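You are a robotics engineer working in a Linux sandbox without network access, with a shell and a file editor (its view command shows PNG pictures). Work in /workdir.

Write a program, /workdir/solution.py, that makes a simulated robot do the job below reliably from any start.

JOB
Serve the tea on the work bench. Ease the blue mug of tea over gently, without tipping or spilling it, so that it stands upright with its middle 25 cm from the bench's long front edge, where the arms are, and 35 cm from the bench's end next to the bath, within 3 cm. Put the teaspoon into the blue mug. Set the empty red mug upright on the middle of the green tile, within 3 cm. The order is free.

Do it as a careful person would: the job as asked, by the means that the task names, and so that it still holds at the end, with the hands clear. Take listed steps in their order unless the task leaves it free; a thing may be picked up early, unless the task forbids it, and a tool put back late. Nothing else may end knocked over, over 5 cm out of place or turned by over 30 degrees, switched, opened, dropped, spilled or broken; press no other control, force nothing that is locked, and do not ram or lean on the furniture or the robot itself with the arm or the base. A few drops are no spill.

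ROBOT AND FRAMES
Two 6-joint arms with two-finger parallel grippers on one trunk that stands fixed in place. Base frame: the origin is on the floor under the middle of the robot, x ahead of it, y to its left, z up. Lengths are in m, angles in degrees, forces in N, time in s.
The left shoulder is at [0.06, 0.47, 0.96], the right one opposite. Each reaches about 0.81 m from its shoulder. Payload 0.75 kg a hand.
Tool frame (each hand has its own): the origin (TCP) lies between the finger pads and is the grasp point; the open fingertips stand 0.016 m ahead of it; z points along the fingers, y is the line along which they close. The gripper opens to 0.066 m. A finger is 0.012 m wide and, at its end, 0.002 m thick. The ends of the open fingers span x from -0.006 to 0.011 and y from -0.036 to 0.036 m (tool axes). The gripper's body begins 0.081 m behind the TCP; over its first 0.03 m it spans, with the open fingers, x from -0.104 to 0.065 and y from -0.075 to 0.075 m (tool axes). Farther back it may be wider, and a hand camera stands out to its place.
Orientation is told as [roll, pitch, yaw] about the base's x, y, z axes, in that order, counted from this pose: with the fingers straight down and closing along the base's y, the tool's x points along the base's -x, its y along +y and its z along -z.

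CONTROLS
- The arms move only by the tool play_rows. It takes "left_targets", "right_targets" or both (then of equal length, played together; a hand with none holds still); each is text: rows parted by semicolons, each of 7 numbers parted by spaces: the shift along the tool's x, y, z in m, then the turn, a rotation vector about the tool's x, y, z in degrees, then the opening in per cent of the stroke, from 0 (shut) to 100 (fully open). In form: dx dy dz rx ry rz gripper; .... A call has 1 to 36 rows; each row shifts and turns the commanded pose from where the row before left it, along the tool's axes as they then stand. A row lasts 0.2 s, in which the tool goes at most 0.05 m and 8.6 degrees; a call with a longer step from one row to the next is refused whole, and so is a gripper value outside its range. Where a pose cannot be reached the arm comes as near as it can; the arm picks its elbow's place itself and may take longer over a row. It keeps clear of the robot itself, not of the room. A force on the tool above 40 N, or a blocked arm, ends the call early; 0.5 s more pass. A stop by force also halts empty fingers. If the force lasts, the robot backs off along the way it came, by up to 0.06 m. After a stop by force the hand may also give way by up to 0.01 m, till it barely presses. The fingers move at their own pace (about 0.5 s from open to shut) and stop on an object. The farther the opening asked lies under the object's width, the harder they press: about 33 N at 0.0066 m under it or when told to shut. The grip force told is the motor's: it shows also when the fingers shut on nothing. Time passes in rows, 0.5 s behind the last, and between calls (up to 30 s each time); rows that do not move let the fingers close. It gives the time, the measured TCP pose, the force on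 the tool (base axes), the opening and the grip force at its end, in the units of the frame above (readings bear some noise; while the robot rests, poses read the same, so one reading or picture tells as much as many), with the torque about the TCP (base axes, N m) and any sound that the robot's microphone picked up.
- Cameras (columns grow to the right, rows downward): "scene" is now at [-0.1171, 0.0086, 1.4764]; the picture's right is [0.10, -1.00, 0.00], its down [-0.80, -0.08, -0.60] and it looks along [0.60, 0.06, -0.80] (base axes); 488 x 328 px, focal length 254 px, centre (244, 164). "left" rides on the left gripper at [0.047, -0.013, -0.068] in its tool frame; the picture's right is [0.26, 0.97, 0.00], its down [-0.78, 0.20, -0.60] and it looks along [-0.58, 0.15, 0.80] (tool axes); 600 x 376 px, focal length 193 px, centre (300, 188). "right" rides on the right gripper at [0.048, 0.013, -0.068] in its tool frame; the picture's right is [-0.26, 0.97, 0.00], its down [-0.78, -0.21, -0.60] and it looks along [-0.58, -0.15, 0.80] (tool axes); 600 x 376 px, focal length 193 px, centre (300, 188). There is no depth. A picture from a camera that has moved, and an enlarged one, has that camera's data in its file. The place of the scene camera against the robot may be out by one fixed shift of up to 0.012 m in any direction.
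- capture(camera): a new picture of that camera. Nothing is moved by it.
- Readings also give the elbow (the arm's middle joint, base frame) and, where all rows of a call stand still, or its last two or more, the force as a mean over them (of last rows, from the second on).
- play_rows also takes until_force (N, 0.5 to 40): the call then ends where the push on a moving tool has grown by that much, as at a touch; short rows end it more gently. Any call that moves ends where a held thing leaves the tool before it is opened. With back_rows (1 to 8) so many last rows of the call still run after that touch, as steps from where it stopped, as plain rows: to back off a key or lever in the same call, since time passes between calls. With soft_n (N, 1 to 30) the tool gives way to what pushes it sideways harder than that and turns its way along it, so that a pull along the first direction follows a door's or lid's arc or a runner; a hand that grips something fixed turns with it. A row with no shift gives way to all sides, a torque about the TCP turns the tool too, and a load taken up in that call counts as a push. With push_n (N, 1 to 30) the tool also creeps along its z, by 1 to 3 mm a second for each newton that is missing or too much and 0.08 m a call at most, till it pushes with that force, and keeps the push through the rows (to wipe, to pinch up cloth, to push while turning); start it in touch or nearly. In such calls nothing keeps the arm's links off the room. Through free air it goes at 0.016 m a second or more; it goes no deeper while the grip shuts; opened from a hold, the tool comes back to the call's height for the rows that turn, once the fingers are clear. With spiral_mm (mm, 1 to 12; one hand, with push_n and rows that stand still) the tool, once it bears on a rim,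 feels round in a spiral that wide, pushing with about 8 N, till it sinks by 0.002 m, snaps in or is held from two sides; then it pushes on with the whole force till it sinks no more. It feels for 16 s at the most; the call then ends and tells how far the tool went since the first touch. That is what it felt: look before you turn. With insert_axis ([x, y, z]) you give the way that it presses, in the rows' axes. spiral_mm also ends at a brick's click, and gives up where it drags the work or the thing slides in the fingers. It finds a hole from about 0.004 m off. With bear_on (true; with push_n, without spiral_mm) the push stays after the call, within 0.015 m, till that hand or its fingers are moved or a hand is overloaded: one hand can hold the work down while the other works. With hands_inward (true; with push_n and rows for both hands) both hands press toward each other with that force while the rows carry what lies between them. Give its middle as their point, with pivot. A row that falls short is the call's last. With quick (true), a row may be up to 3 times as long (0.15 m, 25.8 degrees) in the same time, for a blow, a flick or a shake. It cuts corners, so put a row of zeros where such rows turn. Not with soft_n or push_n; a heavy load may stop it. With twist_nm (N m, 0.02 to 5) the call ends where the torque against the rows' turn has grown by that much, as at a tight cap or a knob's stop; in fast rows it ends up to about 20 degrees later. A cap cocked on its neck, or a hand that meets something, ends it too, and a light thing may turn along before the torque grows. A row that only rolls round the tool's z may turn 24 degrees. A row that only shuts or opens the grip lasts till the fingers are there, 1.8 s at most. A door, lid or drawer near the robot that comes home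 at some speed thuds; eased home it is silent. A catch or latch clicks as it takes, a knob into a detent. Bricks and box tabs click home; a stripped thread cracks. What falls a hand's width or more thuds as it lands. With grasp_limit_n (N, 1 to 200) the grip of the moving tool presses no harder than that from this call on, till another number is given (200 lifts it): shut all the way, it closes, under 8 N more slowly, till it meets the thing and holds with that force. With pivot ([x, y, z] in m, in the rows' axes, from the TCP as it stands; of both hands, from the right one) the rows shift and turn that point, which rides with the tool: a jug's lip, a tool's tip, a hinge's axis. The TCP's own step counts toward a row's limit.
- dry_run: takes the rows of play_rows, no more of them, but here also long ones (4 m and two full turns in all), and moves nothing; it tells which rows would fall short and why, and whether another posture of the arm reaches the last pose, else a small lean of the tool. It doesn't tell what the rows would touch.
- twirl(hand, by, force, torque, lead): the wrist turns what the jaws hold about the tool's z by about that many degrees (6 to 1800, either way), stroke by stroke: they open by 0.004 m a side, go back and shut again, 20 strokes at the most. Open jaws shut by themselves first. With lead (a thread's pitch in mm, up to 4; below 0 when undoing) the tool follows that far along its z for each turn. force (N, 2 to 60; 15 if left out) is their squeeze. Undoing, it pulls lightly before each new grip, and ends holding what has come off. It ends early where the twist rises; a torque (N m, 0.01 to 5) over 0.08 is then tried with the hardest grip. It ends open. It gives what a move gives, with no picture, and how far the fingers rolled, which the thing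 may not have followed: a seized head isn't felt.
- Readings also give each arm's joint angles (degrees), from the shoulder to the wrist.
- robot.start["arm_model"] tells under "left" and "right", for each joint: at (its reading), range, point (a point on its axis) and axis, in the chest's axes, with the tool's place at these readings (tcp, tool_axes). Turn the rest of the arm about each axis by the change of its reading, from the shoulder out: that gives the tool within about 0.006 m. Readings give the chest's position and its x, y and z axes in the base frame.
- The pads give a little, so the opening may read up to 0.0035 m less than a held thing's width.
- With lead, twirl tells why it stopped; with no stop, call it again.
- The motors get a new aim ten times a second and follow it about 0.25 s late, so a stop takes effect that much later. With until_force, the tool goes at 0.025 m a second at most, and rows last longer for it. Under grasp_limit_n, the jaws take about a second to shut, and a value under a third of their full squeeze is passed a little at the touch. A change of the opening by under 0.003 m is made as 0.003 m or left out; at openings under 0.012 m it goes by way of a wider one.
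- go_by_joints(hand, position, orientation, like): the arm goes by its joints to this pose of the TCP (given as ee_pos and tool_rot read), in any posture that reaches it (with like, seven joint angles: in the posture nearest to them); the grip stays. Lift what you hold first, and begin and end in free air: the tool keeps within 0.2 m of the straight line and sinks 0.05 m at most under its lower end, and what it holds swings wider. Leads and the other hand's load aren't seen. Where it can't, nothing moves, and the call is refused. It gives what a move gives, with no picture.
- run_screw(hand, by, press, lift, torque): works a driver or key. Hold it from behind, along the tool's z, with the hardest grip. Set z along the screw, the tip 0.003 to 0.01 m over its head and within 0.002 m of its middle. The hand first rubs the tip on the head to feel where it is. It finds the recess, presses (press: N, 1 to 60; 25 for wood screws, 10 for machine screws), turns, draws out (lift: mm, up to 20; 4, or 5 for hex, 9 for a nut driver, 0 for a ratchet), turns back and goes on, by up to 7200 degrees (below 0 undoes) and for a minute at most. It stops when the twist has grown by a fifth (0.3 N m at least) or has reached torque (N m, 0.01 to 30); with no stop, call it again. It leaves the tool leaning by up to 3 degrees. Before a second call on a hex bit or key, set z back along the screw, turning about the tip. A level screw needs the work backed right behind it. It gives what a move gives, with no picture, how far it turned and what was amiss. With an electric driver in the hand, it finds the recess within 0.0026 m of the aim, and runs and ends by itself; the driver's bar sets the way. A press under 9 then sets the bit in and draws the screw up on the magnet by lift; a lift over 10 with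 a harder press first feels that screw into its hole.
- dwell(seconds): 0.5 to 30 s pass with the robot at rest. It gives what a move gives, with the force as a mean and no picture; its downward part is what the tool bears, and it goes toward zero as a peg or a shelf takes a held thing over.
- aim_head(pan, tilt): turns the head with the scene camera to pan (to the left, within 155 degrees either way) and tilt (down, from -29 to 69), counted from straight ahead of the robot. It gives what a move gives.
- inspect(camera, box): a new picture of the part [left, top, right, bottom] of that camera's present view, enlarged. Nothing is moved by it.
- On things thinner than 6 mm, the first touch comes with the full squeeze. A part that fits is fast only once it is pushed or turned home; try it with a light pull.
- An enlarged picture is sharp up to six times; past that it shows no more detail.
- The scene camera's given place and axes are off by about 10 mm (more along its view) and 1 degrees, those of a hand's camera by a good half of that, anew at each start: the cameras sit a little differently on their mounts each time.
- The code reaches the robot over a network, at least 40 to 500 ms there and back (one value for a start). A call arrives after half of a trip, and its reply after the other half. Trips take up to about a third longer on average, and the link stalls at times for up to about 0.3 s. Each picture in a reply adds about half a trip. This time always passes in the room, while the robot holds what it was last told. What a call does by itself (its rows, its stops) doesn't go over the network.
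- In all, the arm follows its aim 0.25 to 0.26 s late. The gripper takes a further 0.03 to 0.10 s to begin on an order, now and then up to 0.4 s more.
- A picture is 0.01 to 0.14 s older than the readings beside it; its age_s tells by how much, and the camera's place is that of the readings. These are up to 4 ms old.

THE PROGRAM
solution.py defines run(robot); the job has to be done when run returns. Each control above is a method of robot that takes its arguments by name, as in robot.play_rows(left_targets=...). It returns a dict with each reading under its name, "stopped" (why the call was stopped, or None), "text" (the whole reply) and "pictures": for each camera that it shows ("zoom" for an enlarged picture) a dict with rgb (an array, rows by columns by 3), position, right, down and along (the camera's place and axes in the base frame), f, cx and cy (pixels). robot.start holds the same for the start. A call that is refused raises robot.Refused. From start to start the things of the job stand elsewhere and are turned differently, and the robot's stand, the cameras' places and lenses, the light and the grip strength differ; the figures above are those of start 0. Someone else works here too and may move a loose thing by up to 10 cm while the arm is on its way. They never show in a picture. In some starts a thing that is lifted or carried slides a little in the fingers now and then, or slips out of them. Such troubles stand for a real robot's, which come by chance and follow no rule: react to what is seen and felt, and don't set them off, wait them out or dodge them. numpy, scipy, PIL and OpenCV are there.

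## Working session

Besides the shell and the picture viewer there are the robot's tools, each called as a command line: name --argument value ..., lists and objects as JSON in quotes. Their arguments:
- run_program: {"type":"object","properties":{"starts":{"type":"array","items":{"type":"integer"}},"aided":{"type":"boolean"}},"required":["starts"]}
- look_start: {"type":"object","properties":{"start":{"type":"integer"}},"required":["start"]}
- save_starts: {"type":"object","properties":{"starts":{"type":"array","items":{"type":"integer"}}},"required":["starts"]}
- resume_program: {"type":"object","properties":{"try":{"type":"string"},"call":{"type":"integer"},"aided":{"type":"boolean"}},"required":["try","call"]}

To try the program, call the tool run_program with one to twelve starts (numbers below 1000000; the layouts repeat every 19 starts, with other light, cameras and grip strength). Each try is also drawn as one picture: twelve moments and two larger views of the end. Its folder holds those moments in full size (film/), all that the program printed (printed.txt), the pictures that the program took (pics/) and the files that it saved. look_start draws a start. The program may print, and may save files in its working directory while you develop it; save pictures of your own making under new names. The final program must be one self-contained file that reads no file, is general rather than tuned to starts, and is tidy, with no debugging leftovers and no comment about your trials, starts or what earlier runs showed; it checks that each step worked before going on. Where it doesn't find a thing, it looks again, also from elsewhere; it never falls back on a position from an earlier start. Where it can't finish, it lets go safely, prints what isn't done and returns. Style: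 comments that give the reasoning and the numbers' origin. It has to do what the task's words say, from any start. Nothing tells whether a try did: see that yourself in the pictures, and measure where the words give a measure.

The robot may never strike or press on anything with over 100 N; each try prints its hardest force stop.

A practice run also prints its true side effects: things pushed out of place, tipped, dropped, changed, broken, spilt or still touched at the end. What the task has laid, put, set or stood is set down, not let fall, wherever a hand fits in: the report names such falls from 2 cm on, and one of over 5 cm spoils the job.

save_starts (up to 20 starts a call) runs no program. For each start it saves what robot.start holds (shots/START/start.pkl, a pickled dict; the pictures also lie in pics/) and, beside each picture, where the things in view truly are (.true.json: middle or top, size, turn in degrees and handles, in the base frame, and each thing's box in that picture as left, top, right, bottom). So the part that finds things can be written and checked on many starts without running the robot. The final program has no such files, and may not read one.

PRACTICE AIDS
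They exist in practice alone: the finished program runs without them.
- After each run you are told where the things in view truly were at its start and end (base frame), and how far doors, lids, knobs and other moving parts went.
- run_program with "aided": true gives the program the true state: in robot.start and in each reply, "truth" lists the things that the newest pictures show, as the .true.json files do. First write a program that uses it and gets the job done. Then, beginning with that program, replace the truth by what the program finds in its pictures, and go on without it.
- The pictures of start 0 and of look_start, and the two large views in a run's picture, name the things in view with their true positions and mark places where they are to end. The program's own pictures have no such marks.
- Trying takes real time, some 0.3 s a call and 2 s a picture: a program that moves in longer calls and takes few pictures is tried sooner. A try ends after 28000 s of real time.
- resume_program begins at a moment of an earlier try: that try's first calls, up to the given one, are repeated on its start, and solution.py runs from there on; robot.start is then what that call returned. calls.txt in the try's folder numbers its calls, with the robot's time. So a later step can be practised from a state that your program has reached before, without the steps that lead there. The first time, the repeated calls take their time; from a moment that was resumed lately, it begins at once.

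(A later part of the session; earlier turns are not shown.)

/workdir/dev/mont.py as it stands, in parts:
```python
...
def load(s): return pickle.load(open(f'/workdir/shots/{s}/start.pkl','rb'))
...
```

View /workdir/dev/m_a.png

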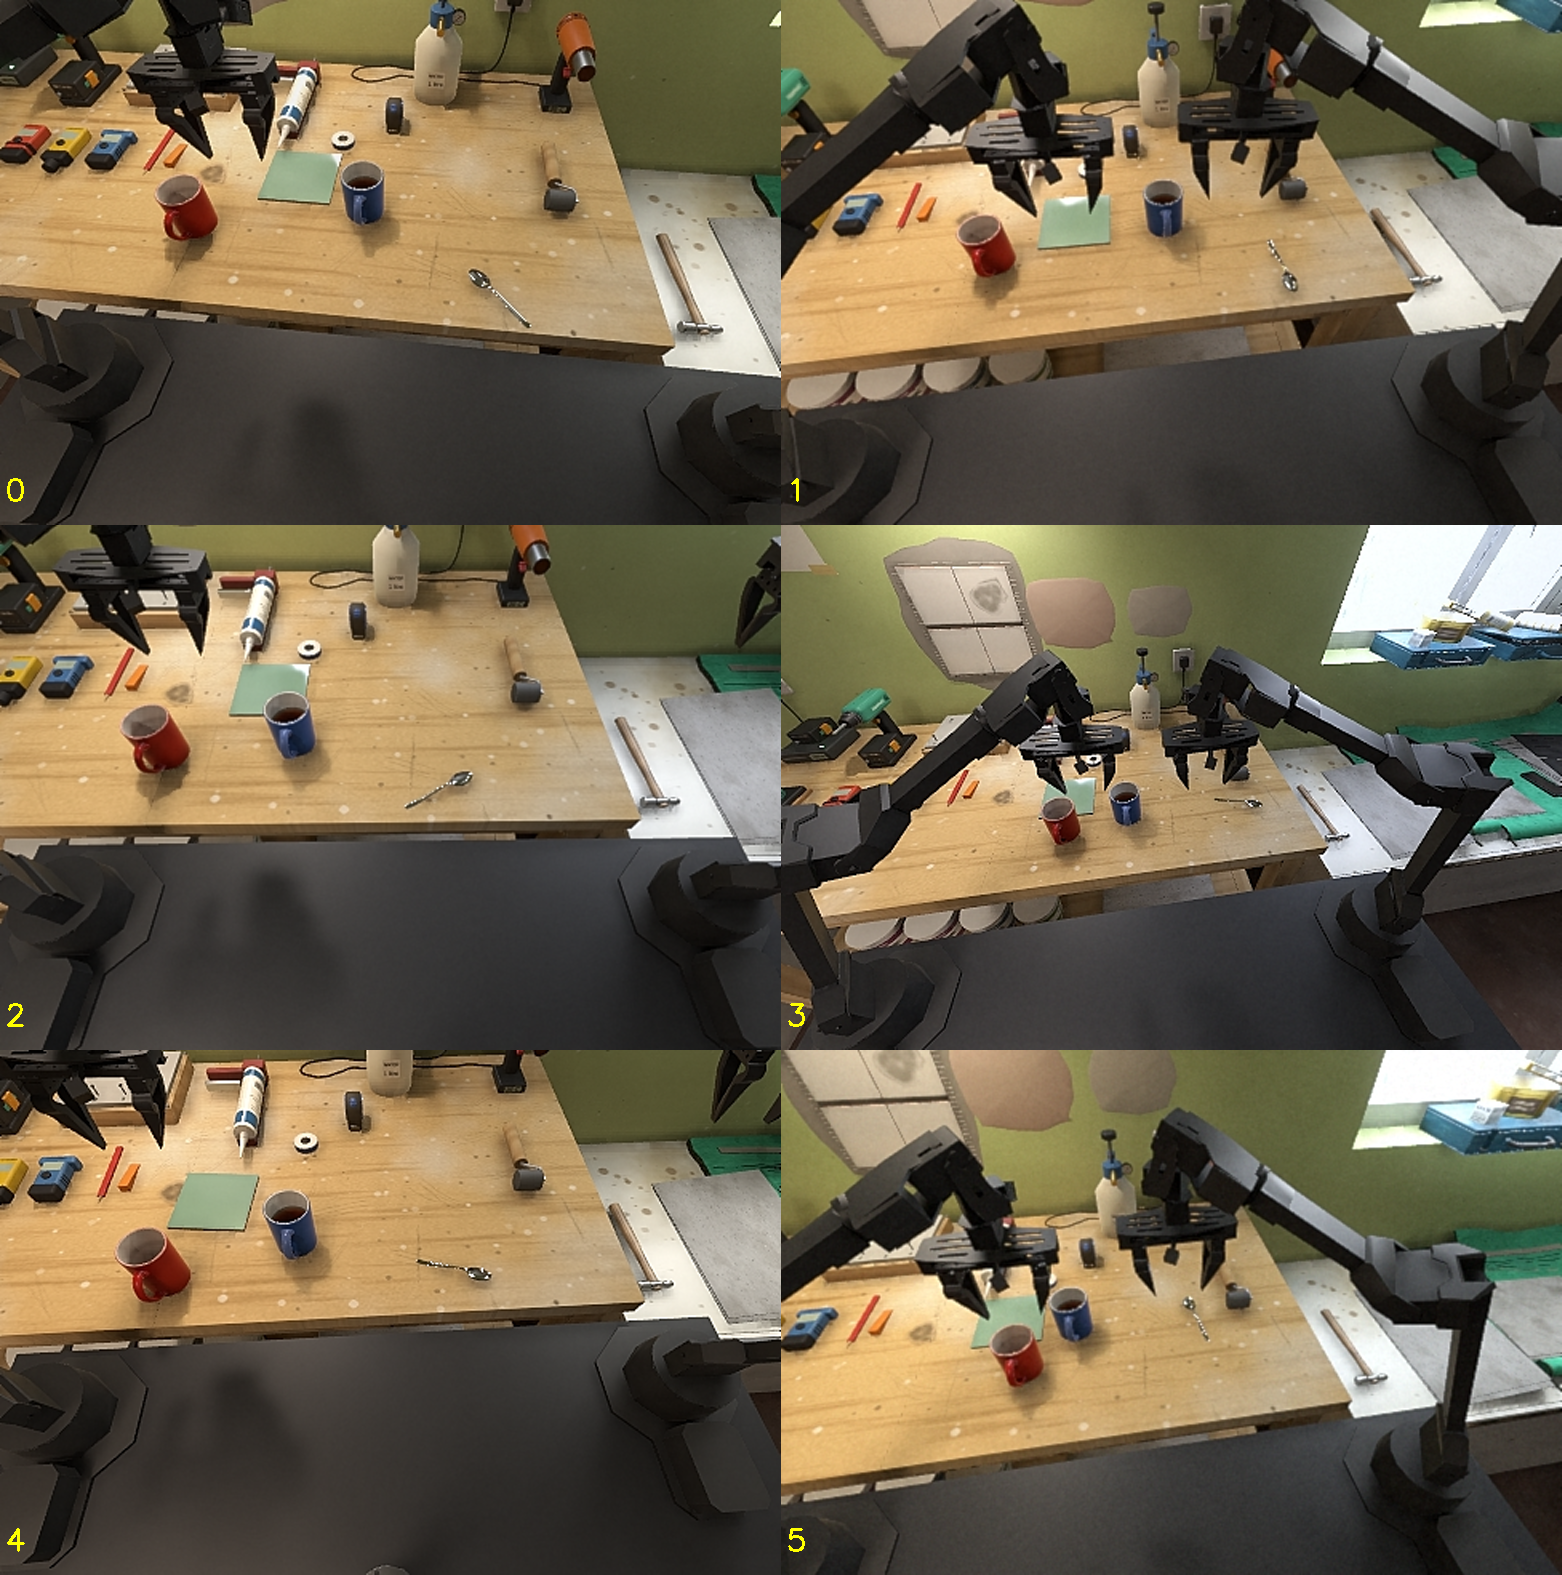

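View /workdir/dev/m_b.png

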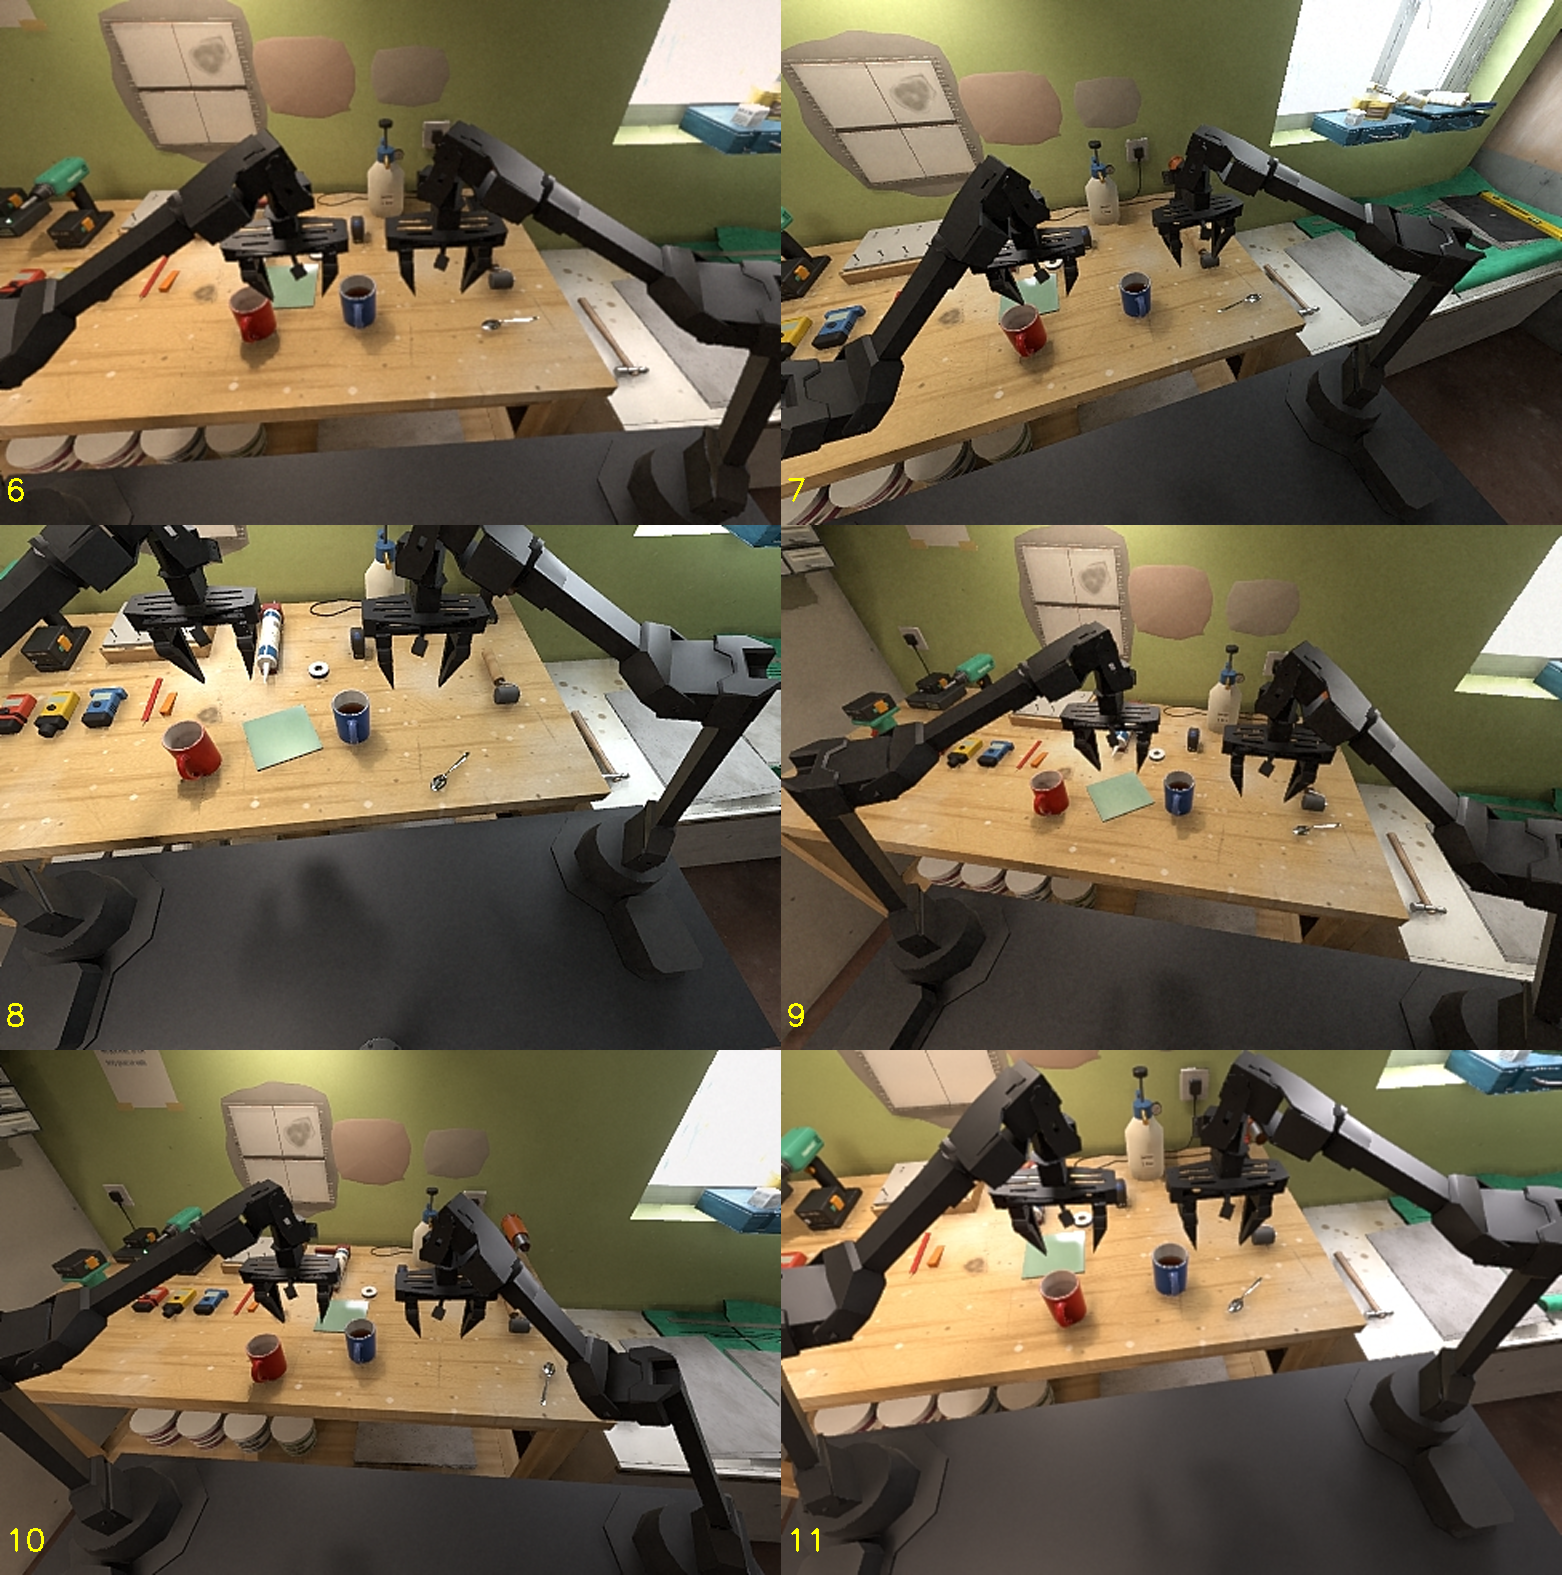

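View /workdir/dev/m_c.png

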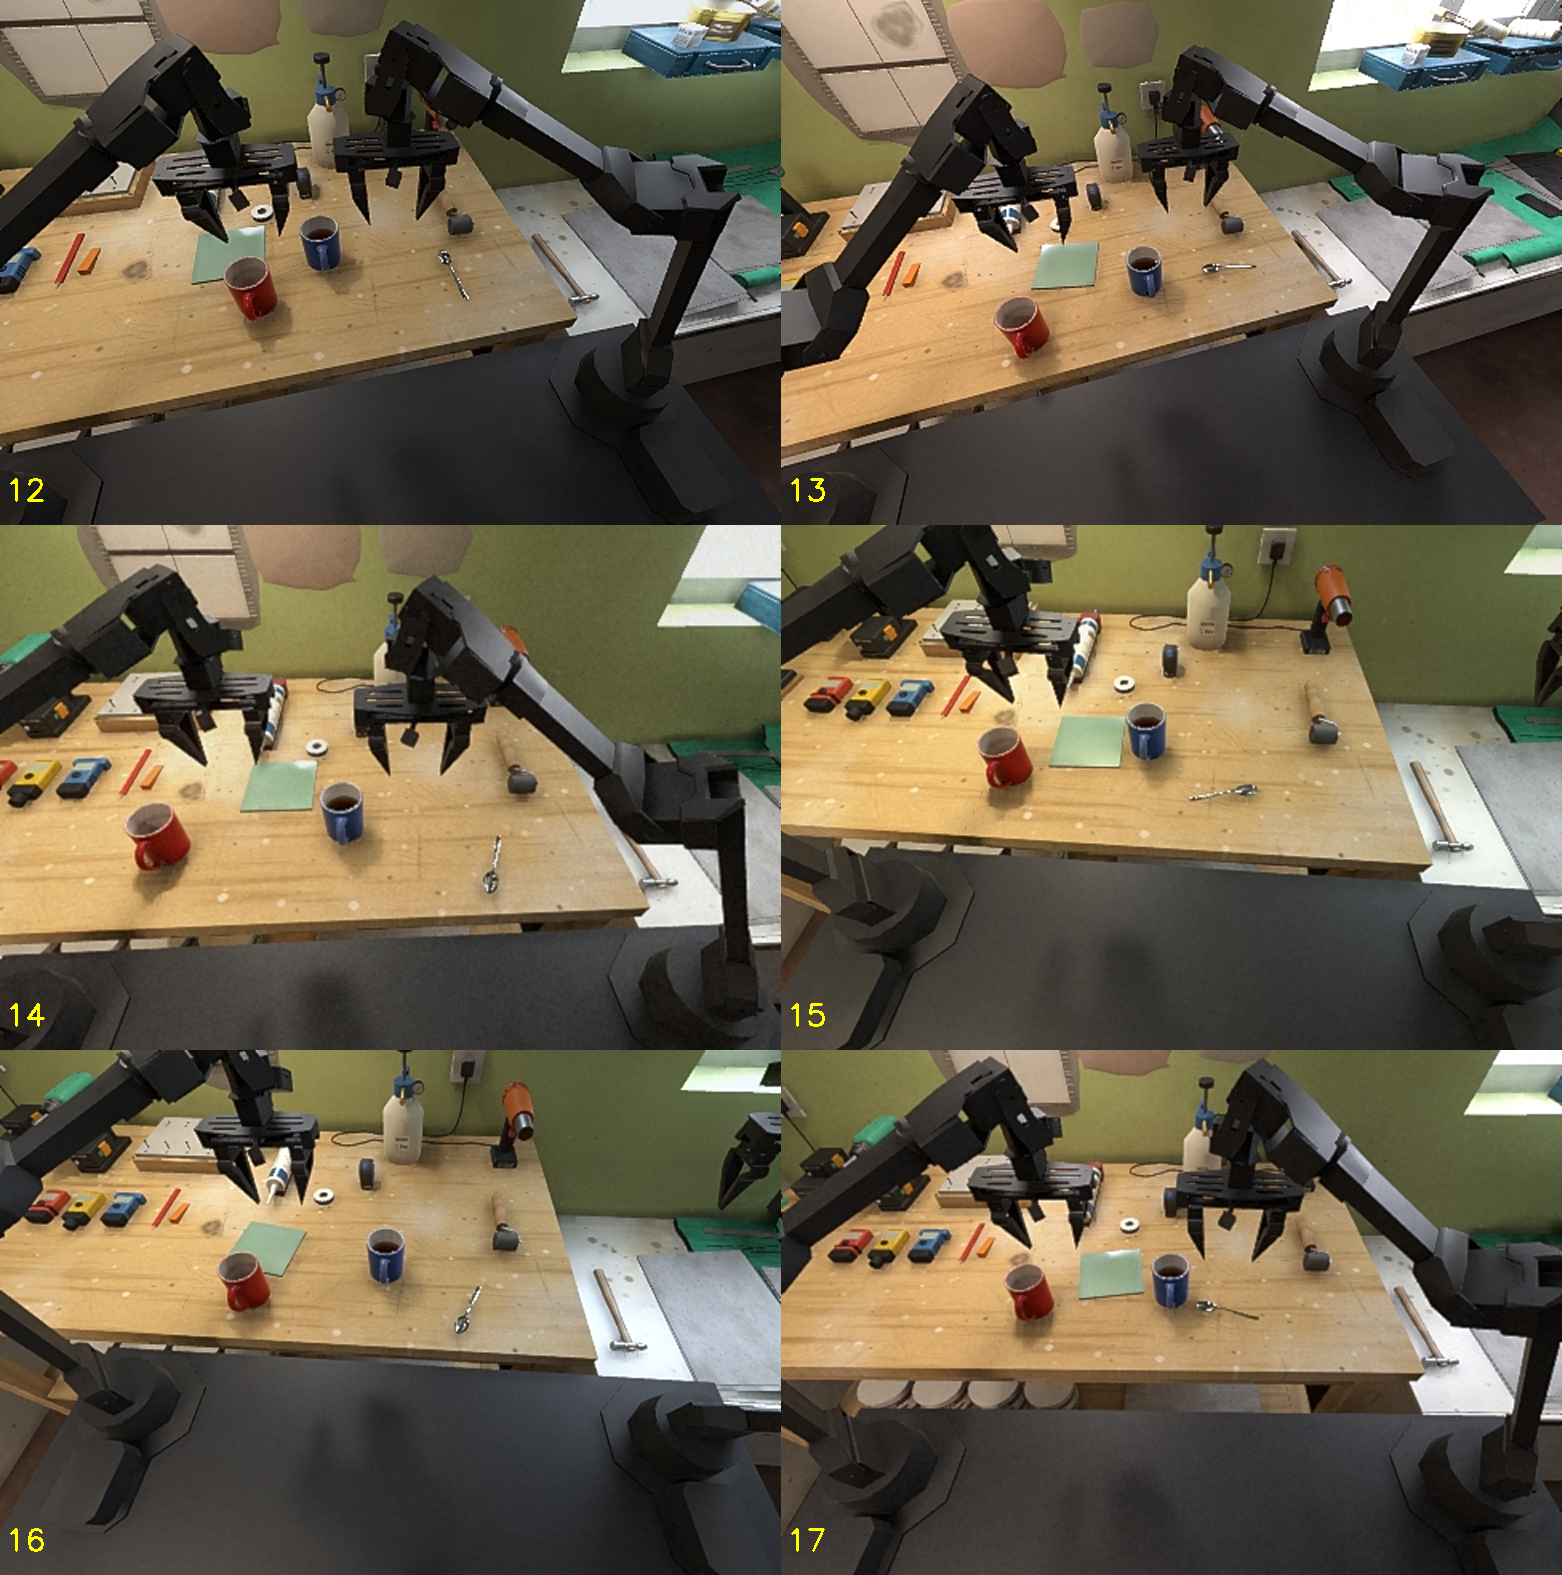

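```bash
cd /workdir; python3 -c "
import json,pickle
for s in range(19):
    d=pickle.load(open(f'shots/{s}/start.pkl','rb'))
    print('---',s,d['left_ee_pos'],d['right_ee_pos'],d['head pan, tilt'],d['pictures']['scene']['f'],d['pictures']['left']['f'],d['pictures']['scene']['position'], d['chest position'])
    for t in json.load(open(f'shots/{s}/pics/000_scene.true.json'))['things']:
        if t['name'] not in('roller wheel',): print('   ',t['name'],t.get('centre',t.get('top')),t.get('size'),t.get('yaw'))
"
```

```text
--- 0 [0.275, 0.2238, 1.1424] [0.3005, -0.4705, 1.158] [5.5, 53.1] 253.7 193.0 [-0.1171  0.0086  1.4764] [0.0001, -0.0001, 0.9599]
    mug [0.42, 0.102, 0.907] [0.116, 0.078, 0.095] 180.0
    work bench [0.59, 0.42, 0.86] [0.74, 1.66] -180.0
    teaspoon [0.258, -0.154, 0.867] [0.14, 0.029, 0.014] 45.0
    mug [0.351, 0.42, 0.907] [0.116, 0.078, 0.095] 180.0
    wall tile [0.52, 0.25, 0.863] [0.15, 0.15, 0.007] -180.0
--- 1 [0.2687, 0.1103, 1.1416] [0.2685, -0.1098, 1.1414] [-7.2, 50.2] 245.1 193.0 [-0.1135 -0.0118  1.4811] [0.0, -0.0, 0.9601]
    mug [0.467, -0.034, 0.907] [0.116, 0.078, 0.095] 180.0
    work bench [0.64, 0.37, 0.86] [0.74, 1.66] -180.0
    teaspoon [0.343, -0.249, 0.867] [0.14, 0.029, 0.014] -177.0
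    mug [0.413, 0.313, 0.907] [0.116, 0.078, 0.095] 180.0
    wall tile [0.523, 0.157, 0.863] [0.15, 0.15, 0.007] -1.0
--- 2 [0.3122, 0.2781, 1.1422] [0.3005, -0.4702, 1.1578] [0.5, 56.3] 251.2 193.0 [-1.2130e-01  7.0000e-04  1.4714e+00] [-0.0001, -0.0, 0.96]
    mug [0.359, 0.182, 0.907] [0.116, 0.078, 0.095] 180.0
    work bench [0.59, 0.42, 0.86] [0.74, 1.66] -180.0
    teaspoon [0.26, -0.085, 0.867] [0.14, 0.029, 0.014] -62.0
    mug [0.331, 0.418, 0.907] [0.116, 0.078, 0.095] 180.0
    wall tile [0.52, 0.25, 0.863] [0.15, 0.15, 0.007] -180.0
    thread tape [0.64, 0.18, 0.868] [0.052, 0.052, 0.015] -180.0
--- 3 [0.2762, 0.0903, 1.1413] [0.2581, -0.1327, 1.1419] [-8.6, 44.3] 181.9 193.0 [-0.1068 -0.0151  1.4911] [-0.0001, 0.0002, 0.9601]
    mug [0.416, 0.029, 0.907] [0.116, 0.078, 0.095] 180.0
    work bench [0.64, 0.37, 0.86] [0.74, 1.66] 180.0
    teaspoon [0.434, -0.295, 0.867] [0.14, 0.029, 0.014] -112.0
    mug [0.383, 0.194, 0.907] [0.116, 0.078, 0.095] 180.0
    wall tile [0.53, 0.198, 0.863] [0.15, 0.15, 0.007] 179.0
--- 4 [0.3126, 0.278, 1.1424] [0.3004, -0.4706, 1.1582] [-3.4, 61.2] 244.4 193.0 [-0.1289 -0.0047  1.4644] [0.0001, 0.0, 0.96]
    mug [0.35, 0.137, 0.907] [0.116, 0.078, 0.095] 180.0
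    work bench [0.59, 0.37, 0.86] [0.74, 1.66] -180.0
    teaspoon [0.286, -0.15, 0.867] [0.14, 0.029, 0.014] -111.0
    mug [0.278, 0.361, 0.907] [0.116, 0.078, 0.095] 180.0
    wall tile [0.481, 0.307, 0.863] [0.15, 0.15, 0.007] -96.0
    levelling wedge [0.56, 0.495, 0.868] [0.08, 0.02, 0.016] -180.0
    seam roller [0.571, -0.342, 0.875] [0.178, 0.054, 0.03] 180.0
--- 5 [0.2611, 0.1269, 1.1415] [0.2748, -0.0921, 1.1405] [-8.7, 45.4] 229.5 193.0 [-0.1082 -0.0152  1.4892] [0.0002, -0.0, 0.9599]
    mug [0.451, 0.101, 0.907] [0.116, 0.078, 0.095] 180.0
    work bench [0.59, 0.42, 0.86] [0.74, 1.66] 180.0
    teaspoon [0.456, -0.175, 0.867] [0.14, 0.029, 0.014] 10.0
    mug [0.356, 0.202, 0.907] [0.116, 0.078, 0.095] 180.0
    wall tile [0.52, 0.25, 0.863] [0.15, 0.15, 0.007] 180.0
--- 6 [0.2732, 0.0978, 1.1402] [0.2693, -0.1084, 1.1416] [-4.1, 40.5] 228.5 193.0 [-0.1019 -0.0076  1.498 ] [-0.0, -0.0001, 0.9603]
    mug [0.444, 0.018, 0.907] [0.116, 0.078, 0.095] 180.0
    work bench [0.64, 0.37, 0.86] [0.74, 1.66] -180.0
    teaspoon [0.417, -0.319, 0.867] [0.14, 0.029, 0.014] 99.0
    mug [0.424, 0.24, 0.907] [0.116, 0.078, 0.095] 180.0
    wall tile [0.57, 0.2, 0.863] [0.15, 0.15, 0.007] -180.0
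--- 7 [0.2869, 0.0551, 1.1398] [0.287, -0.2076, 1.1424] [-19.4, 40.4] 189.7 193.0 [-0.1076 -0.0351  1.4982] [-0.0, -0.0, 0.96]
    mug [0.424, -0.124, 0.907] [0.116, 0.078, 0.095] 180.0
    work bench [0.64, 0.32, 0.86] [0.74, 1.66] -180.0
    teaspoon [0.362, -0.393, 0.867] [0.14, 0.029, 0.014] -86.0
    mug [0.399, 0.147, 0.907] [0.116, 0.078, 0.095] 180.0
    wall tile [0.57, 0.15, 0.863] [0.15, 0.15, 0.007] -180.0
--- 8 [0.3111, 0.1692, 1.1415] [0.2707, -0.1052, 1.1407] [-6.6, 57.5] 214.0 193.0 [-0.1236 -0.0096  1.4697] [0.0, -0.0, 0.9601]
    mug [0.404, 0.0, 0.907] [0.116, 0.078, 0.095] 180.0
    work bench [0.59, 0.32, 0.86] [0.74, 1.66] 180.0
    teaspoon [0.288, -0.203, 0.867] [0.14, 0.029, 0.014] 132.0
    mug [0.348, 0.33, 0.907] [0.116, 0.078, 0.095] 180.0
    wall tile [0.426, 0.166, 0.863] [0.15, 0.15, 0.007] 109.0
    thread tape [0.64, 0.08, 0.868] [0.052, 0.052, 0.015] 180.0
--- 9 [0.3102, 0.1715, 1.1416] [0.2802, -0.0762, 1.1411] [9.5, 44.2] 192.7 193.0 [-0.1071  0.0167  1.4912] [-0.0, -0.0001, 0.96]
    mug [0.466, 0.08, 0.907] [0.116, 0.078, 0.095] 180.0
    work bench [0.64, 0.42, 0.86] [0.74, 1.66] -180.0
    teaspoon [0.462, -0.283, 0.867] [0.14, 0.029, 0.014] 113.0
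    mug [0.412, 0.413, 0.907] [0.116, 0.078, 0.095] 180.0
    wall tile [0.497, 0.251, 0.863] [0.15, 0.15, 0.007] -53.0
--- 10 [0.3039, 0.1835, 1.1417] [0.2843, -0.061, 1.1403] [3.1, 40.1] 190.8 193.0 [-0.1015  0.0057  1.4986] [0.0001, -0.0001, 0.96]
    mug [0.451, 0.118, 0.907] [0.116, 0.078, 0.095] 180.0
    work bench [0.69, 0.37, 0.86] [0.74, 1.66] 180.0
    teaspoon [0.396, -0.353, 0.867] [0.14, 0.029, 0.014] -25.0
    mug [0.38, 0.344, 0.907] [0.116, 0.078, 0.095] 180.0
    wall tile [0.62, 0.2, 0.863] [0.15, 0.15, 0.007] 180.0
--- 11 [0.2767, 0.0874, 1.1409] [0.2618, -0.1251, 1.1416] [-7.7, 52.5] 220.9 193.0 [-0.1166 -0.0123  1.4774] [0.0, 0.0001, 0.9598]
    mug [0.409, -0.075, 0.907] [0.116, 0.078, 0.095] 180.0
    work bench [0.64, 0.37, 0.86] [0.74, 1.66] 180.0
    teaspoon [0.367, -0.242, 0.867] [0.14, 0.029, 0.014] 133.0
    mug [0.361, 0.158, 0.907] [0.116, 0.078, 0.095] 180.0
    wall tile [0.57, 0.2, 0.863] [0.15, 0.15, 0.007] 180.0
--- 12 [0.2777, 0.0867, 1.1412] [0.2706, -0.1047, 1.1412] [-12.5, 47.2] 230.9 193.0 [-0.1114 -0.0212  1.486 ] [0.0001, -0.0001, 0.96]
    mug [0.444, -0.002, 0.907] [0.116, 0.078, 0.095] 180.0
    work bench [0.59, 0.37, 0.86] [0.74, 1.66] -180.0
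    teaspoon [0.356, -0.269, 0.867] [0.14, 0.029, 0.014] 5.0
    mug [0.352, 0.139, 0.907] [0.116, 0.078, 0.095] 180.0
    wall tile [0.52, 0.2, 0.863] [0.15, 0.15, 0.007] -180.0
--- 13 [0.2827, 0.0656, 1.141] [0.306, -0.1789, 1.1419] [-15.6, 48.9] 201.8 193.0 [-0.1148 -0.0258  1.4832] [-0.0, -0.0002, 0.9599]
    mug [0.348, -0.106, 0.907] [0.116, 0.078, 0.095] 180.0
    work bench [0.59, 0.32, 0.86] [0.74, 1.66] 180.0
    teaspoon [0.357, -0.32, 0.867] [0.14, 0.029, 0.014] 80.0
    mug [0.279, 0.161, 0.907] [0.116, 0.078, 0.095] 180.0
    wall tile [0.485, 0.073, 0.863] [0.15, 0.15, 0.007] -102.0
    seam roller [0.571, -0.392, 0.875] [0.178, 0.054, 0.03] 180.0
    thread tape [0.64, 0.08, 0.868] [0.052, 0.052, 0.015] 180.0
--- 14 [0.3067, 0.1784, 1.1411] [0.2825, -0.0662, 1.1401] [-1.4, 45.1] 240.9 193.0 [-0.1067 -0.0024  1.4897] [-0.0001, 0.0001, 0.96]
    mug [0.376, 0.053, 0.907] [0.116, 0.078, 0.095] 180.0
    work bench [0.59, 0.37, 0.86] [0.74, 1.66] 180.0
    teaspoon [0.298, -0.228, 0.867] [0.14, 0.029, 0.014] 158.0
    mug [0.337, 0.386, 0.907] [0.116, 0.078, 0.095] 180.0
    wall tile [0.52, 0.2, 0.863] [0.15, 0.15, 0.007] 180.0
    thread tape [0.64, 0.13, 0.868] [0.052, 0.052, 0.015] 180.0
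--- 15 [0.2754, 0.2235, 1.1423] [0.3005, -0.4699, 1.1585] [4.7, 53.9] 233.5 193.0 [-0.1182  0.0073  1.475 ] [0.0002, -0.0001, 0.9599]
    mug [0.422, 0.098, 0.907] [0.116, 0.078, 0.095] 180.0
    work bench [0.59, 0.42, 0.86] [0.74, 1.66] -180.0
    teaspoon [0.323, -0.064, 0.867] [0.14, 0.029, 0.014] -78.0
    mug [0.335, 0.369, 0.907] [0.116, 0.078, 0.095] 180.0
    wall tile [0.449, 0.231, 0.863] [0.15, 0.15, 0.007] 3.0
--- 16 [0.2976, 0.1921, 1.1421] [0.3006, -0.4703, 1.1585] [3.4, 56.1] 218.2 193.0 [-0.121   0.005   1.4718] [-0.0, -0.0001, 0.9602]
    mug [0.377, 0.044, 0.907] [0.116, 0.078, 0.095] 180.0
    work bench [0.59, 0.47, 0.86] [0.74, 1.66] -180.0
    teaspoon [0.298, -0.137, 0.867] [0.14, 0.029, 0.014] 157.0
    mug [0.29, 0.328, 0.907] [0.116, 0.078, 0.095] 180.0
    wall tile [0.449, 0.338, 0.863] [0.15, 0.15, 0.007] -10.0
    thread tape [0.64, 0.23, 0.868] [0.052, 0.052, 0.015] -180.0
--- 17 [0.3047, 0.1818, 1.1413] [0.2811, -0.0739, 1.1403] [1.4, 51.0] 227.0 193.0 [-0.1139  0.0023  1.4798] [-0.0001, -0.0002, 0.96]
    mug [0.425, 0.013, 0.907] [0.116, 0.078, 0.095] 180.0
    work bench [0.64, 0.37, 0.86] [0.74, 1.66] -180.0
    teaspoon [0.395, -0.111, 0.867] [0.14, 0.029, 0.014] 76.0
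    mug [0.391, 0.312, 0.907] [0.116, 0.078, 0.095] 180.0
    wall tile [0.514, 0.159, 0.863] [0.15, 0.15, 0.007] -172.0
--- 18 [0.2736, 0.0987, 1.1407] [0.257, -0.1348, 1.1419] [-10.9, 58.0] 228.4 193.0 [-0.1252 -0.0157  1.469 ] [0.0002, -0.0, 0.9599]
    mug [0.395, -0.035, 0.907] [0.116, 0.078, 0.095] 180.0
    work bench [0.59, 0.32, 0.86] [0.74, 1.66] 180.0
    teaspoon [0.38, -0.327, 0.867] [0.14, 0.029, 0.014] -103.0
    mug [0.333, 0.314, 0.907] [0.116, 0.078, 0.095] 180.0
    wall tile [0.52, 0.15, 0.863] [0.15, 0.15, 0.007] 180.0
```

```bash
cd /workdir; cat > dev/e1.py <<'E'
import pickle, numpy as np, cv2, json
im=cv2.imread('start0/pics/000_scene.png'); 
a=cv2.resize(im[95:165,180:488],None,fx=4,fy=4,interpolation=cv2.INTER_CUBIC)
def load(s): return pickle.load(open(f'/workdir/shots/{s}/start.pkl','rb'))
def proj(p,P):
    d=np.asarray(P)-p['position']; z=d@p['along']; return np.stack([p['cx']+p['f']*(d@p['right'])/z,p['cy']+p['f']*(d@p['down'])/z],-1)
outs=[a]
for s in (2,):
    p=load(s)['pictures']['scene']; K=3
    b=cv2.resize(np.ascontiguousarray(p['rgb'][:,:,::-1]),None,fx=K,fy=K,interpolation=cv2.INTER_CUBIC)
    for t in json.load(open(f'shots/{s}/pics/000_scene.true.json'))['things']:
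        if t['name']=='work bench':
            c=np.array(t['top']); 
            for m,col in((0,(0,0,255)),(0.02,(255,0,0))):
                h=np.array(t['size'])/2+m
                P=np.array([c+[sx*h[0],sy*h[1],0] for sx,sy in((-1,.2),(-1,-1),(1,-1),(1,.2))])
                cv2.polylines(b,[(proj(p,P)*K).astype(np.int32)],True,col,1)
        if t['name']=='mug':
            th=np.linspace(0,6.3,40); c=np.array(t['centre'])
            P=np.stack([c[0]+.039*np.cos(th),c[1]+.039*np.sin(th),th*0+.955],-1)
            cv2.polylines(b,[(proj(p,P)*K).astype(np.int32)],True,(0,255,0),1)
    outs.append(b[:700,200:200+a.shape[1]])
cv2.imwrite('dev/o.png',np.vstack(outs))
E
python3 dev/e1.py
```

```text
(no output)
```

View /workdir/dev/o.png

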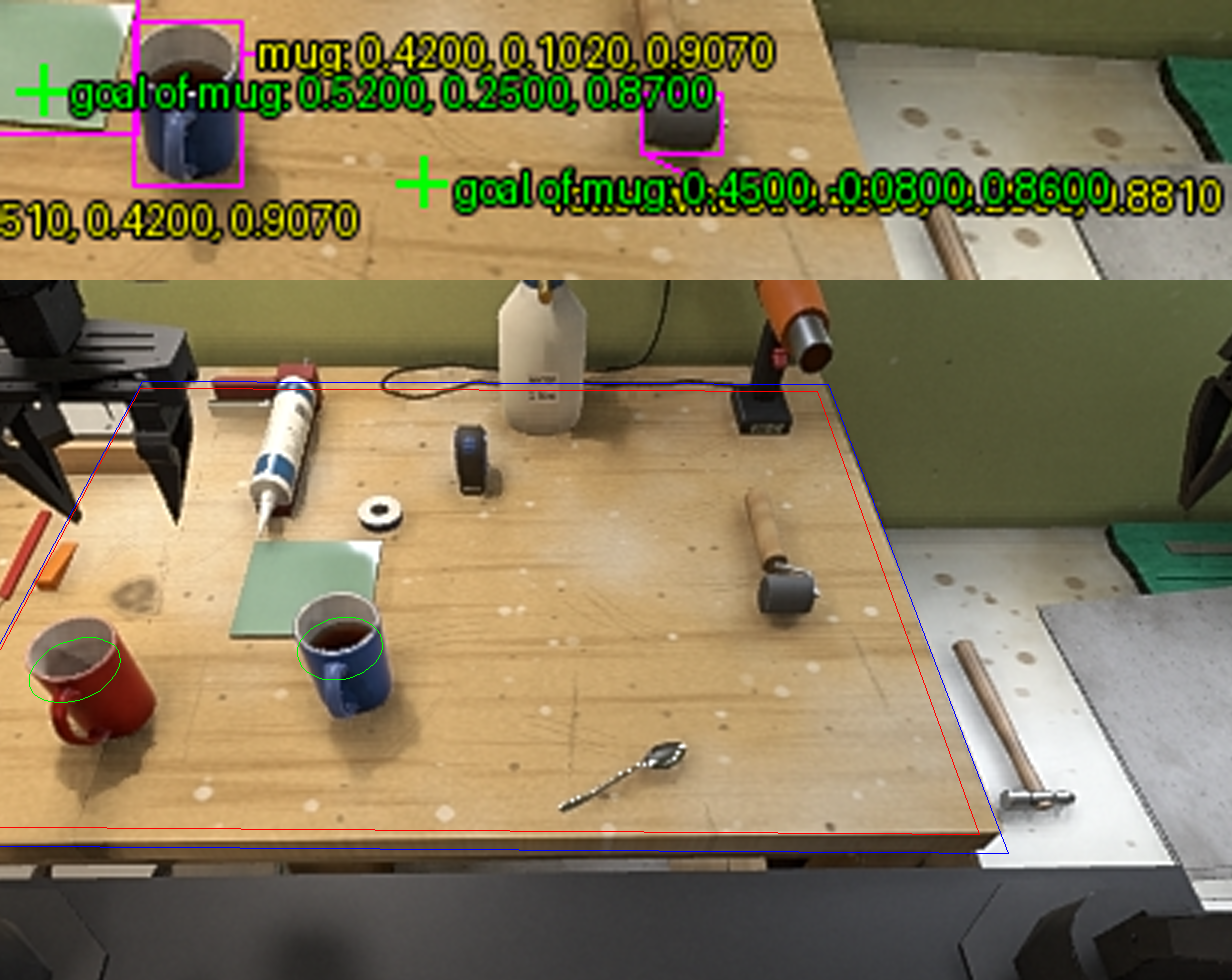

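```bash
cd /workdir; cat > dev/lib0.py <<'E'
import numpy as np, cv2, pickle, json
from scipy.spatial.transform import Rotation as Rot
R0=np.diag([-1.,1,-1])
def rz(a): return Rot.from_euler('z',a,degrees=True).as_matrix()
def ry(a): return Rot.from_euler('y',a,degrees=True).as_matrix()
def rx(a): return Rot.from_euler('x',a,degrees=True).as_matrix()
def fromrpy(r): return Rot.from_euler('xyz',r,degrees=True).as_matrix()@R0
def torpy(R): return Rot.from_matrix(R@R0).as_euler('xyz',degrees=True)
np.set_printoptions(precision=4,suppress=True,linewidth=160)
class Arm:
    def __init__(s,robot,side):
        s.r=robot; s.side=side; s.last=robot.start; s.p,s.R=s.meas(); s.g=100
    def meas(s): return np.array(s.last[s.side+'_ee_pos']),fromrpy(s.last[s.side+'_tool_rot'])
    def rows(s,p,R,g=None,step=0.04,ang=8,hold=0,n=None):
        g=s.g if g is None else g
        rv=Rot.from_matrix(s.R.T@R).as_rotvec(degrees=True)
        n=n or max(1,int(np.ceil(max(np.linalg.norm(p-s.p)/step,np.linalg.norm(rv)/ang))))
        out=[];Rc=s.R
        for i in range(n):
            out.append([*(Rc.T@(p-s.p)/n),*(rv/n),g]); Rc=Rc@Rot.from_rotvec(rv/n,degrees=True).as_matrix()
        out+=[[0]*6+[g]]*hold
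        s.p,s.R,s.g=np.array(p),R,g
        return ';'.join(' '.join('%.5f'%v for v in r) for r in out)
    def go(s,p,R=None,g=None,step=0.04,ang=8,hold=0,tag='',**kw):
        R=s.R if R is None else R
        s.last=s.r.play_rows(**{s.side+'_targets':s.rows(np.array(p,float),R,g,step,ang,hold)},**kw)
        s.rep(tag); return s.last
    def rep(s,tag=''):
        p,R=s.meas(); L=s.last
        print(tag,s.side,'t',L['time_s'],'cmd',s.p,'err mm',((p-s.p)*1000).round(1),'rot',Rot.from_matrix(R@s.R.T).as_rotvec(degrees=True).round(1),'F',L[s.side+'_wrist_force'],'w',L[s.side+'_width'],L[s.side+'_grip_force'],'stop',L['stopped'])
E
cat dev/lib0.py > solution.py; cat >> solution.py <<'E'
def run(robot):
    L,R=Arm(robot,'left'),Arm(robot,'right')
    T=robot.start['truth']; print(T)
    r=L.go([0.28,0.5,1.16],R0); print(r['text']); print(r.keys(), r['pictures'].keys())
    R.go([0.28,-0.5,1.16],R0)
    for i in range(3): R.go(R.p,tag='zero')
    for i in range(3):
        R.go(R.p+[0.05,0,0],tag='fw'); R.go(R.p-[0.05,0,0],tag='bk')
    r=robot.aim_head(pan=0,tilt=48); print(r['text'], r['pictures'].keys())
    r=robot.capture(camera='scene'); print(r['text'])
    r=robot.inspect(camera='scene',box=[80,70,240,180]); print(r['text'],{k:(v if k!='rgb' else v.shape) for k,v in r['pictures']['zoom'].items()})
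    r=robot.inspect(camera='scene',box=[200,100,280,180]); print(r['text'],{k:(v if k!='rgb' else v.shape) for k,v in r['pictures']['zoom'].items()})
    r=robot.inspect(camera='scene',box=[240,100,488,300]); print(r['text'],{k:(v if k!='rgb' else v.shape) for k,v in r['pictures']['zoom'].items()})
    r=robot.inspect(camera='scene',box=[0,0,488,328]); print(r['text'],{k:(v if k!='rgb' else v.shape) for k,v in r['pictures']['zoom'].items()})
    # look at the spoon and mugs
    R.go([0.258,-0.154,1.05],rz(45)@R0,tag='spoon'); robot.capture(camera='right')
    R.go([0.258,-0.154,0.94],rz(45)@R0,tag='spoon'); robot.capture(camera='right')
    R.go([0.258,-0.154,0.90],rz(45)@R0,tag='spoon'); robot.capture(camera='right')
    R.go([0.258,-0.154,0.90],g=0,hold=4,tag='shut'); robot.capture(camera='right')
    R.go([0.258,-0.154,1.1],R0,g=100,tag='up')
    R.go([0.28,-0.5,1.16],R0)
    L.go([0.351,0.42,1.08],R0,tag='red'); robot.capture(camera='left')
    L.go([0.351,0.42,1.0],rz(90)@R0,tag='red'); robot.capture(camera='left')
    L.go([0.32,0.33,1.0],rz(90)@ry(-45)@R0,tag='red side'); robot.capture(camera='left')
    L.go([0.32,0.30,0.95],rz(90)@ry(-50)@R0,tag='red side'); robot.capture(camera='left')
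    L.go([0.32,0.30,1.1],R0,tag='up')
    L.go([0.32,0.102,1.02],ry(-35)@R0,tag='blue'); robot.capture(camera='left')
    L.go([0.32,0.102,0.96],ry(-35)@R0,tag='blue'); robot.capture(camera='left')
    L.go([0.32,0.102,1.1],ry(-35)@R0,tag='blue')
E
```

```text
(no output)
```

run_program --starts '[0]' --aided true

```text
start 0: the program ran to its end; ended at 52 s after 41 calls; force stops 0; side effects: none; picture: runs/002_start0/film.png
truly, at the start (base frame, m): mug middle [0.42, 0.102, 0.907], turned 180.0 degrees; work bench top [0.59, 0.42, 0.86], turned -180.0 degrees; teaspoon middle [0.258, -0.154, 0.867], turned 45.0 degrees; mug middle [0.351, 0.42, 0.907], turned 180.0 degrees; wall tile middle [0.52, 0.25, 0.863], turned -180.0 degrees; roller wheel middle [0.485, -0.28, 0.881], turned to 0.0 degrees (shut 0.0, open 360.0)
truly, at the end (base frame, m): mug middle [0.42, 0.102, 0.907], turned 180.0 degrees; work bench top [0.59, 0.42, 0.86], turned -180.0 degrees; teaspoon middle [0.258, -0.154, 0.867], turned 45.0 degrees; mug middle [0.351, 0.42, 0.907], turned 180.0 degrees; wall tile middle [0.52, 0.25, 0.863], turned -180.0 degrees; thread tape middle [0.64, 0.18, 0.868], turned -180.0 degrees; roller wheel middle [0.485, -0.28, 0.881], turned to 0.0 degrees (shut 0.0, open 360.0); tape measure middle [0.72, 0.07, 0.893], turned 180.0 degrees
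truly, parts that move: roller wheel turns from 0 (shut) to 360 (open) degrees: 0 at the start, 0 to 0 on the way, 0 at the end; stud finder button slides from 0 (shut) to 3 (open) mm: -0 at the start, -0 to -0 on the way, -0 at the end
y([ 0.6676,  0.0013, -0.7445]), 'f': 1040.2, 'cx': 260.4, 'cy': 262.4, 'age_s': 0.033, 'rgb': (328, 488, 3)}
1.64 times; it has an f, cx and cy of its own {'position': array([-0.1103,  0.0002,  1.4845]), 'right': array([ 0.002, -1.   ,  0.   ]), 'down': array([-0.7445, -0.0015, -0.6676]), 'along': array([ 0.6676,  0.0013, -0.7445]), 'f': 416.1, 'cx': 87.8, 'cy': 105.0, 'age_s': 0.033, 'rgb': (328, 488, 3)}
1.00 times; it has an f, cx and cy of its own {'position': array([-0.1103,  0.0002,  1.4845]), 'right': array([ 0.002, -1.   ,  0.   ]), 'down': array([-0.7445, -0.0015, -0.6676]), 'along': array([ 0.6676,  0.0013, -0.7445]), 'f': 253.7, 'cx': 244.0, 'cy': 164.0, 'age_s': 0.036, 'rgb': (328, 488, 3)}
spoon right t 20.6 cmd [ 0.258 -0.154  1.05 ] err mm [-1.3 -4.6 -2.4] rot [-0.8 -0.2 -0.5] F [-6.5, -11.6, -6.0] w 0.066 0.1 stop None
spoon right t 22.5 cmd [ 0.258 -0.154  0.94 ] err mm [1.9 1.6 3.4] rot [-0.  -0.7 -0.2] F [0.5, 2.8, 5.2] w 0.066 0.0 stop None
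spoon right t 24.0 cmd [ 0.258 -0.154  0.9  ] err mm [2.  1.6 4.2] rot [-0.  -0.7 -0.1] F [1.1, 2.6, 4.8] w 0.066 0.0 stop None
shut right t 26.8 cmd [ 0.258 -0.154  0.9  ] err mm [1.9 0.6 0.8] rot [-0.3 -0.4 -0.1] F [1.7, 4.3, 4.7] w 0.0 22.5 stop None
up right t 29.3 cmd [ 0.258 -0.154  1.1  ] err mm [  1.2   0.6 -11.7] rot [-1.6  0.4  0.3] F [-1.9, -5.2, -8.4] w 0.066 0.1 stop None
 right t 31.9 cmd [ 0.28 -0.5   1.16] err mm [-1.7  1.5 -0.2] rot [-0.2 -0.1  0.3] F [-7.8, 1.8, -12.5] w 0.066 0.0 stop None
red left t 33.6 cmd [0.351 0.42  1.08 ] err mm [-1.4  2.2  4.3] rot [-0.5 -0.3  0.1] F [1.8, 0.2, 5.5] w 0.066 0.0 stop None
red left t 37.3 cmd [0.351 0.42  1.   ] err mm [ 0.5 -0.4  3.4] rot [-0.6 -0.3 -0.2] F [1.9, 0.2, 6.4] w 0.066 0.2 stop None
red side left t 39.8 cmd [0.32 0.33 1.  ] err mm [-1.6  1.1 -0.4] rot [-0.9  0.1 -0.1] F [-8.0, 9.9, -3.7] w 0.066 0.0 stop None
red side left t 41.5 cmd [0.32 0.3  0.95] err mm [-1.5  2.   2.9] rot [-0.3  0.4  0.2] F [-7.6, 9.7, 1.3] w 0.066 0.0 stop None
up left t 45.5 cmd [0.32 0.3  1.1 ] err mm [-0.1  0.2 -4.8] rot [0.5 0.3 0.3] F [-4.3, 1.5, -7.2] w 0.066 0.1 stop None
blue left t 47.6 cmd [0.32  0.102 1.02 ] err mm [-2.5  4.   0.3] rot [0.4 0.4 0.3] F [-4.6, 12.2, -2.5] w 0.066 0.0 stop None
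blue left t 49.3 cmd [0.32  0.102 0.96 ] err mm [-0.6  0.3  6.1] rot [-0.5 -0.1  0.3] F [0.6, -1.8, 4.7] w 0.066 0.0 stop None
blue left t 51.5 cmd [0.32  0.102 1.1  ] err mm [ -1.2  -1.8 -14.6] rot [ 1.6  0.4 -0.1] F [1.2, -0.7, -6.7] w 0.066 0.0 stop None
```

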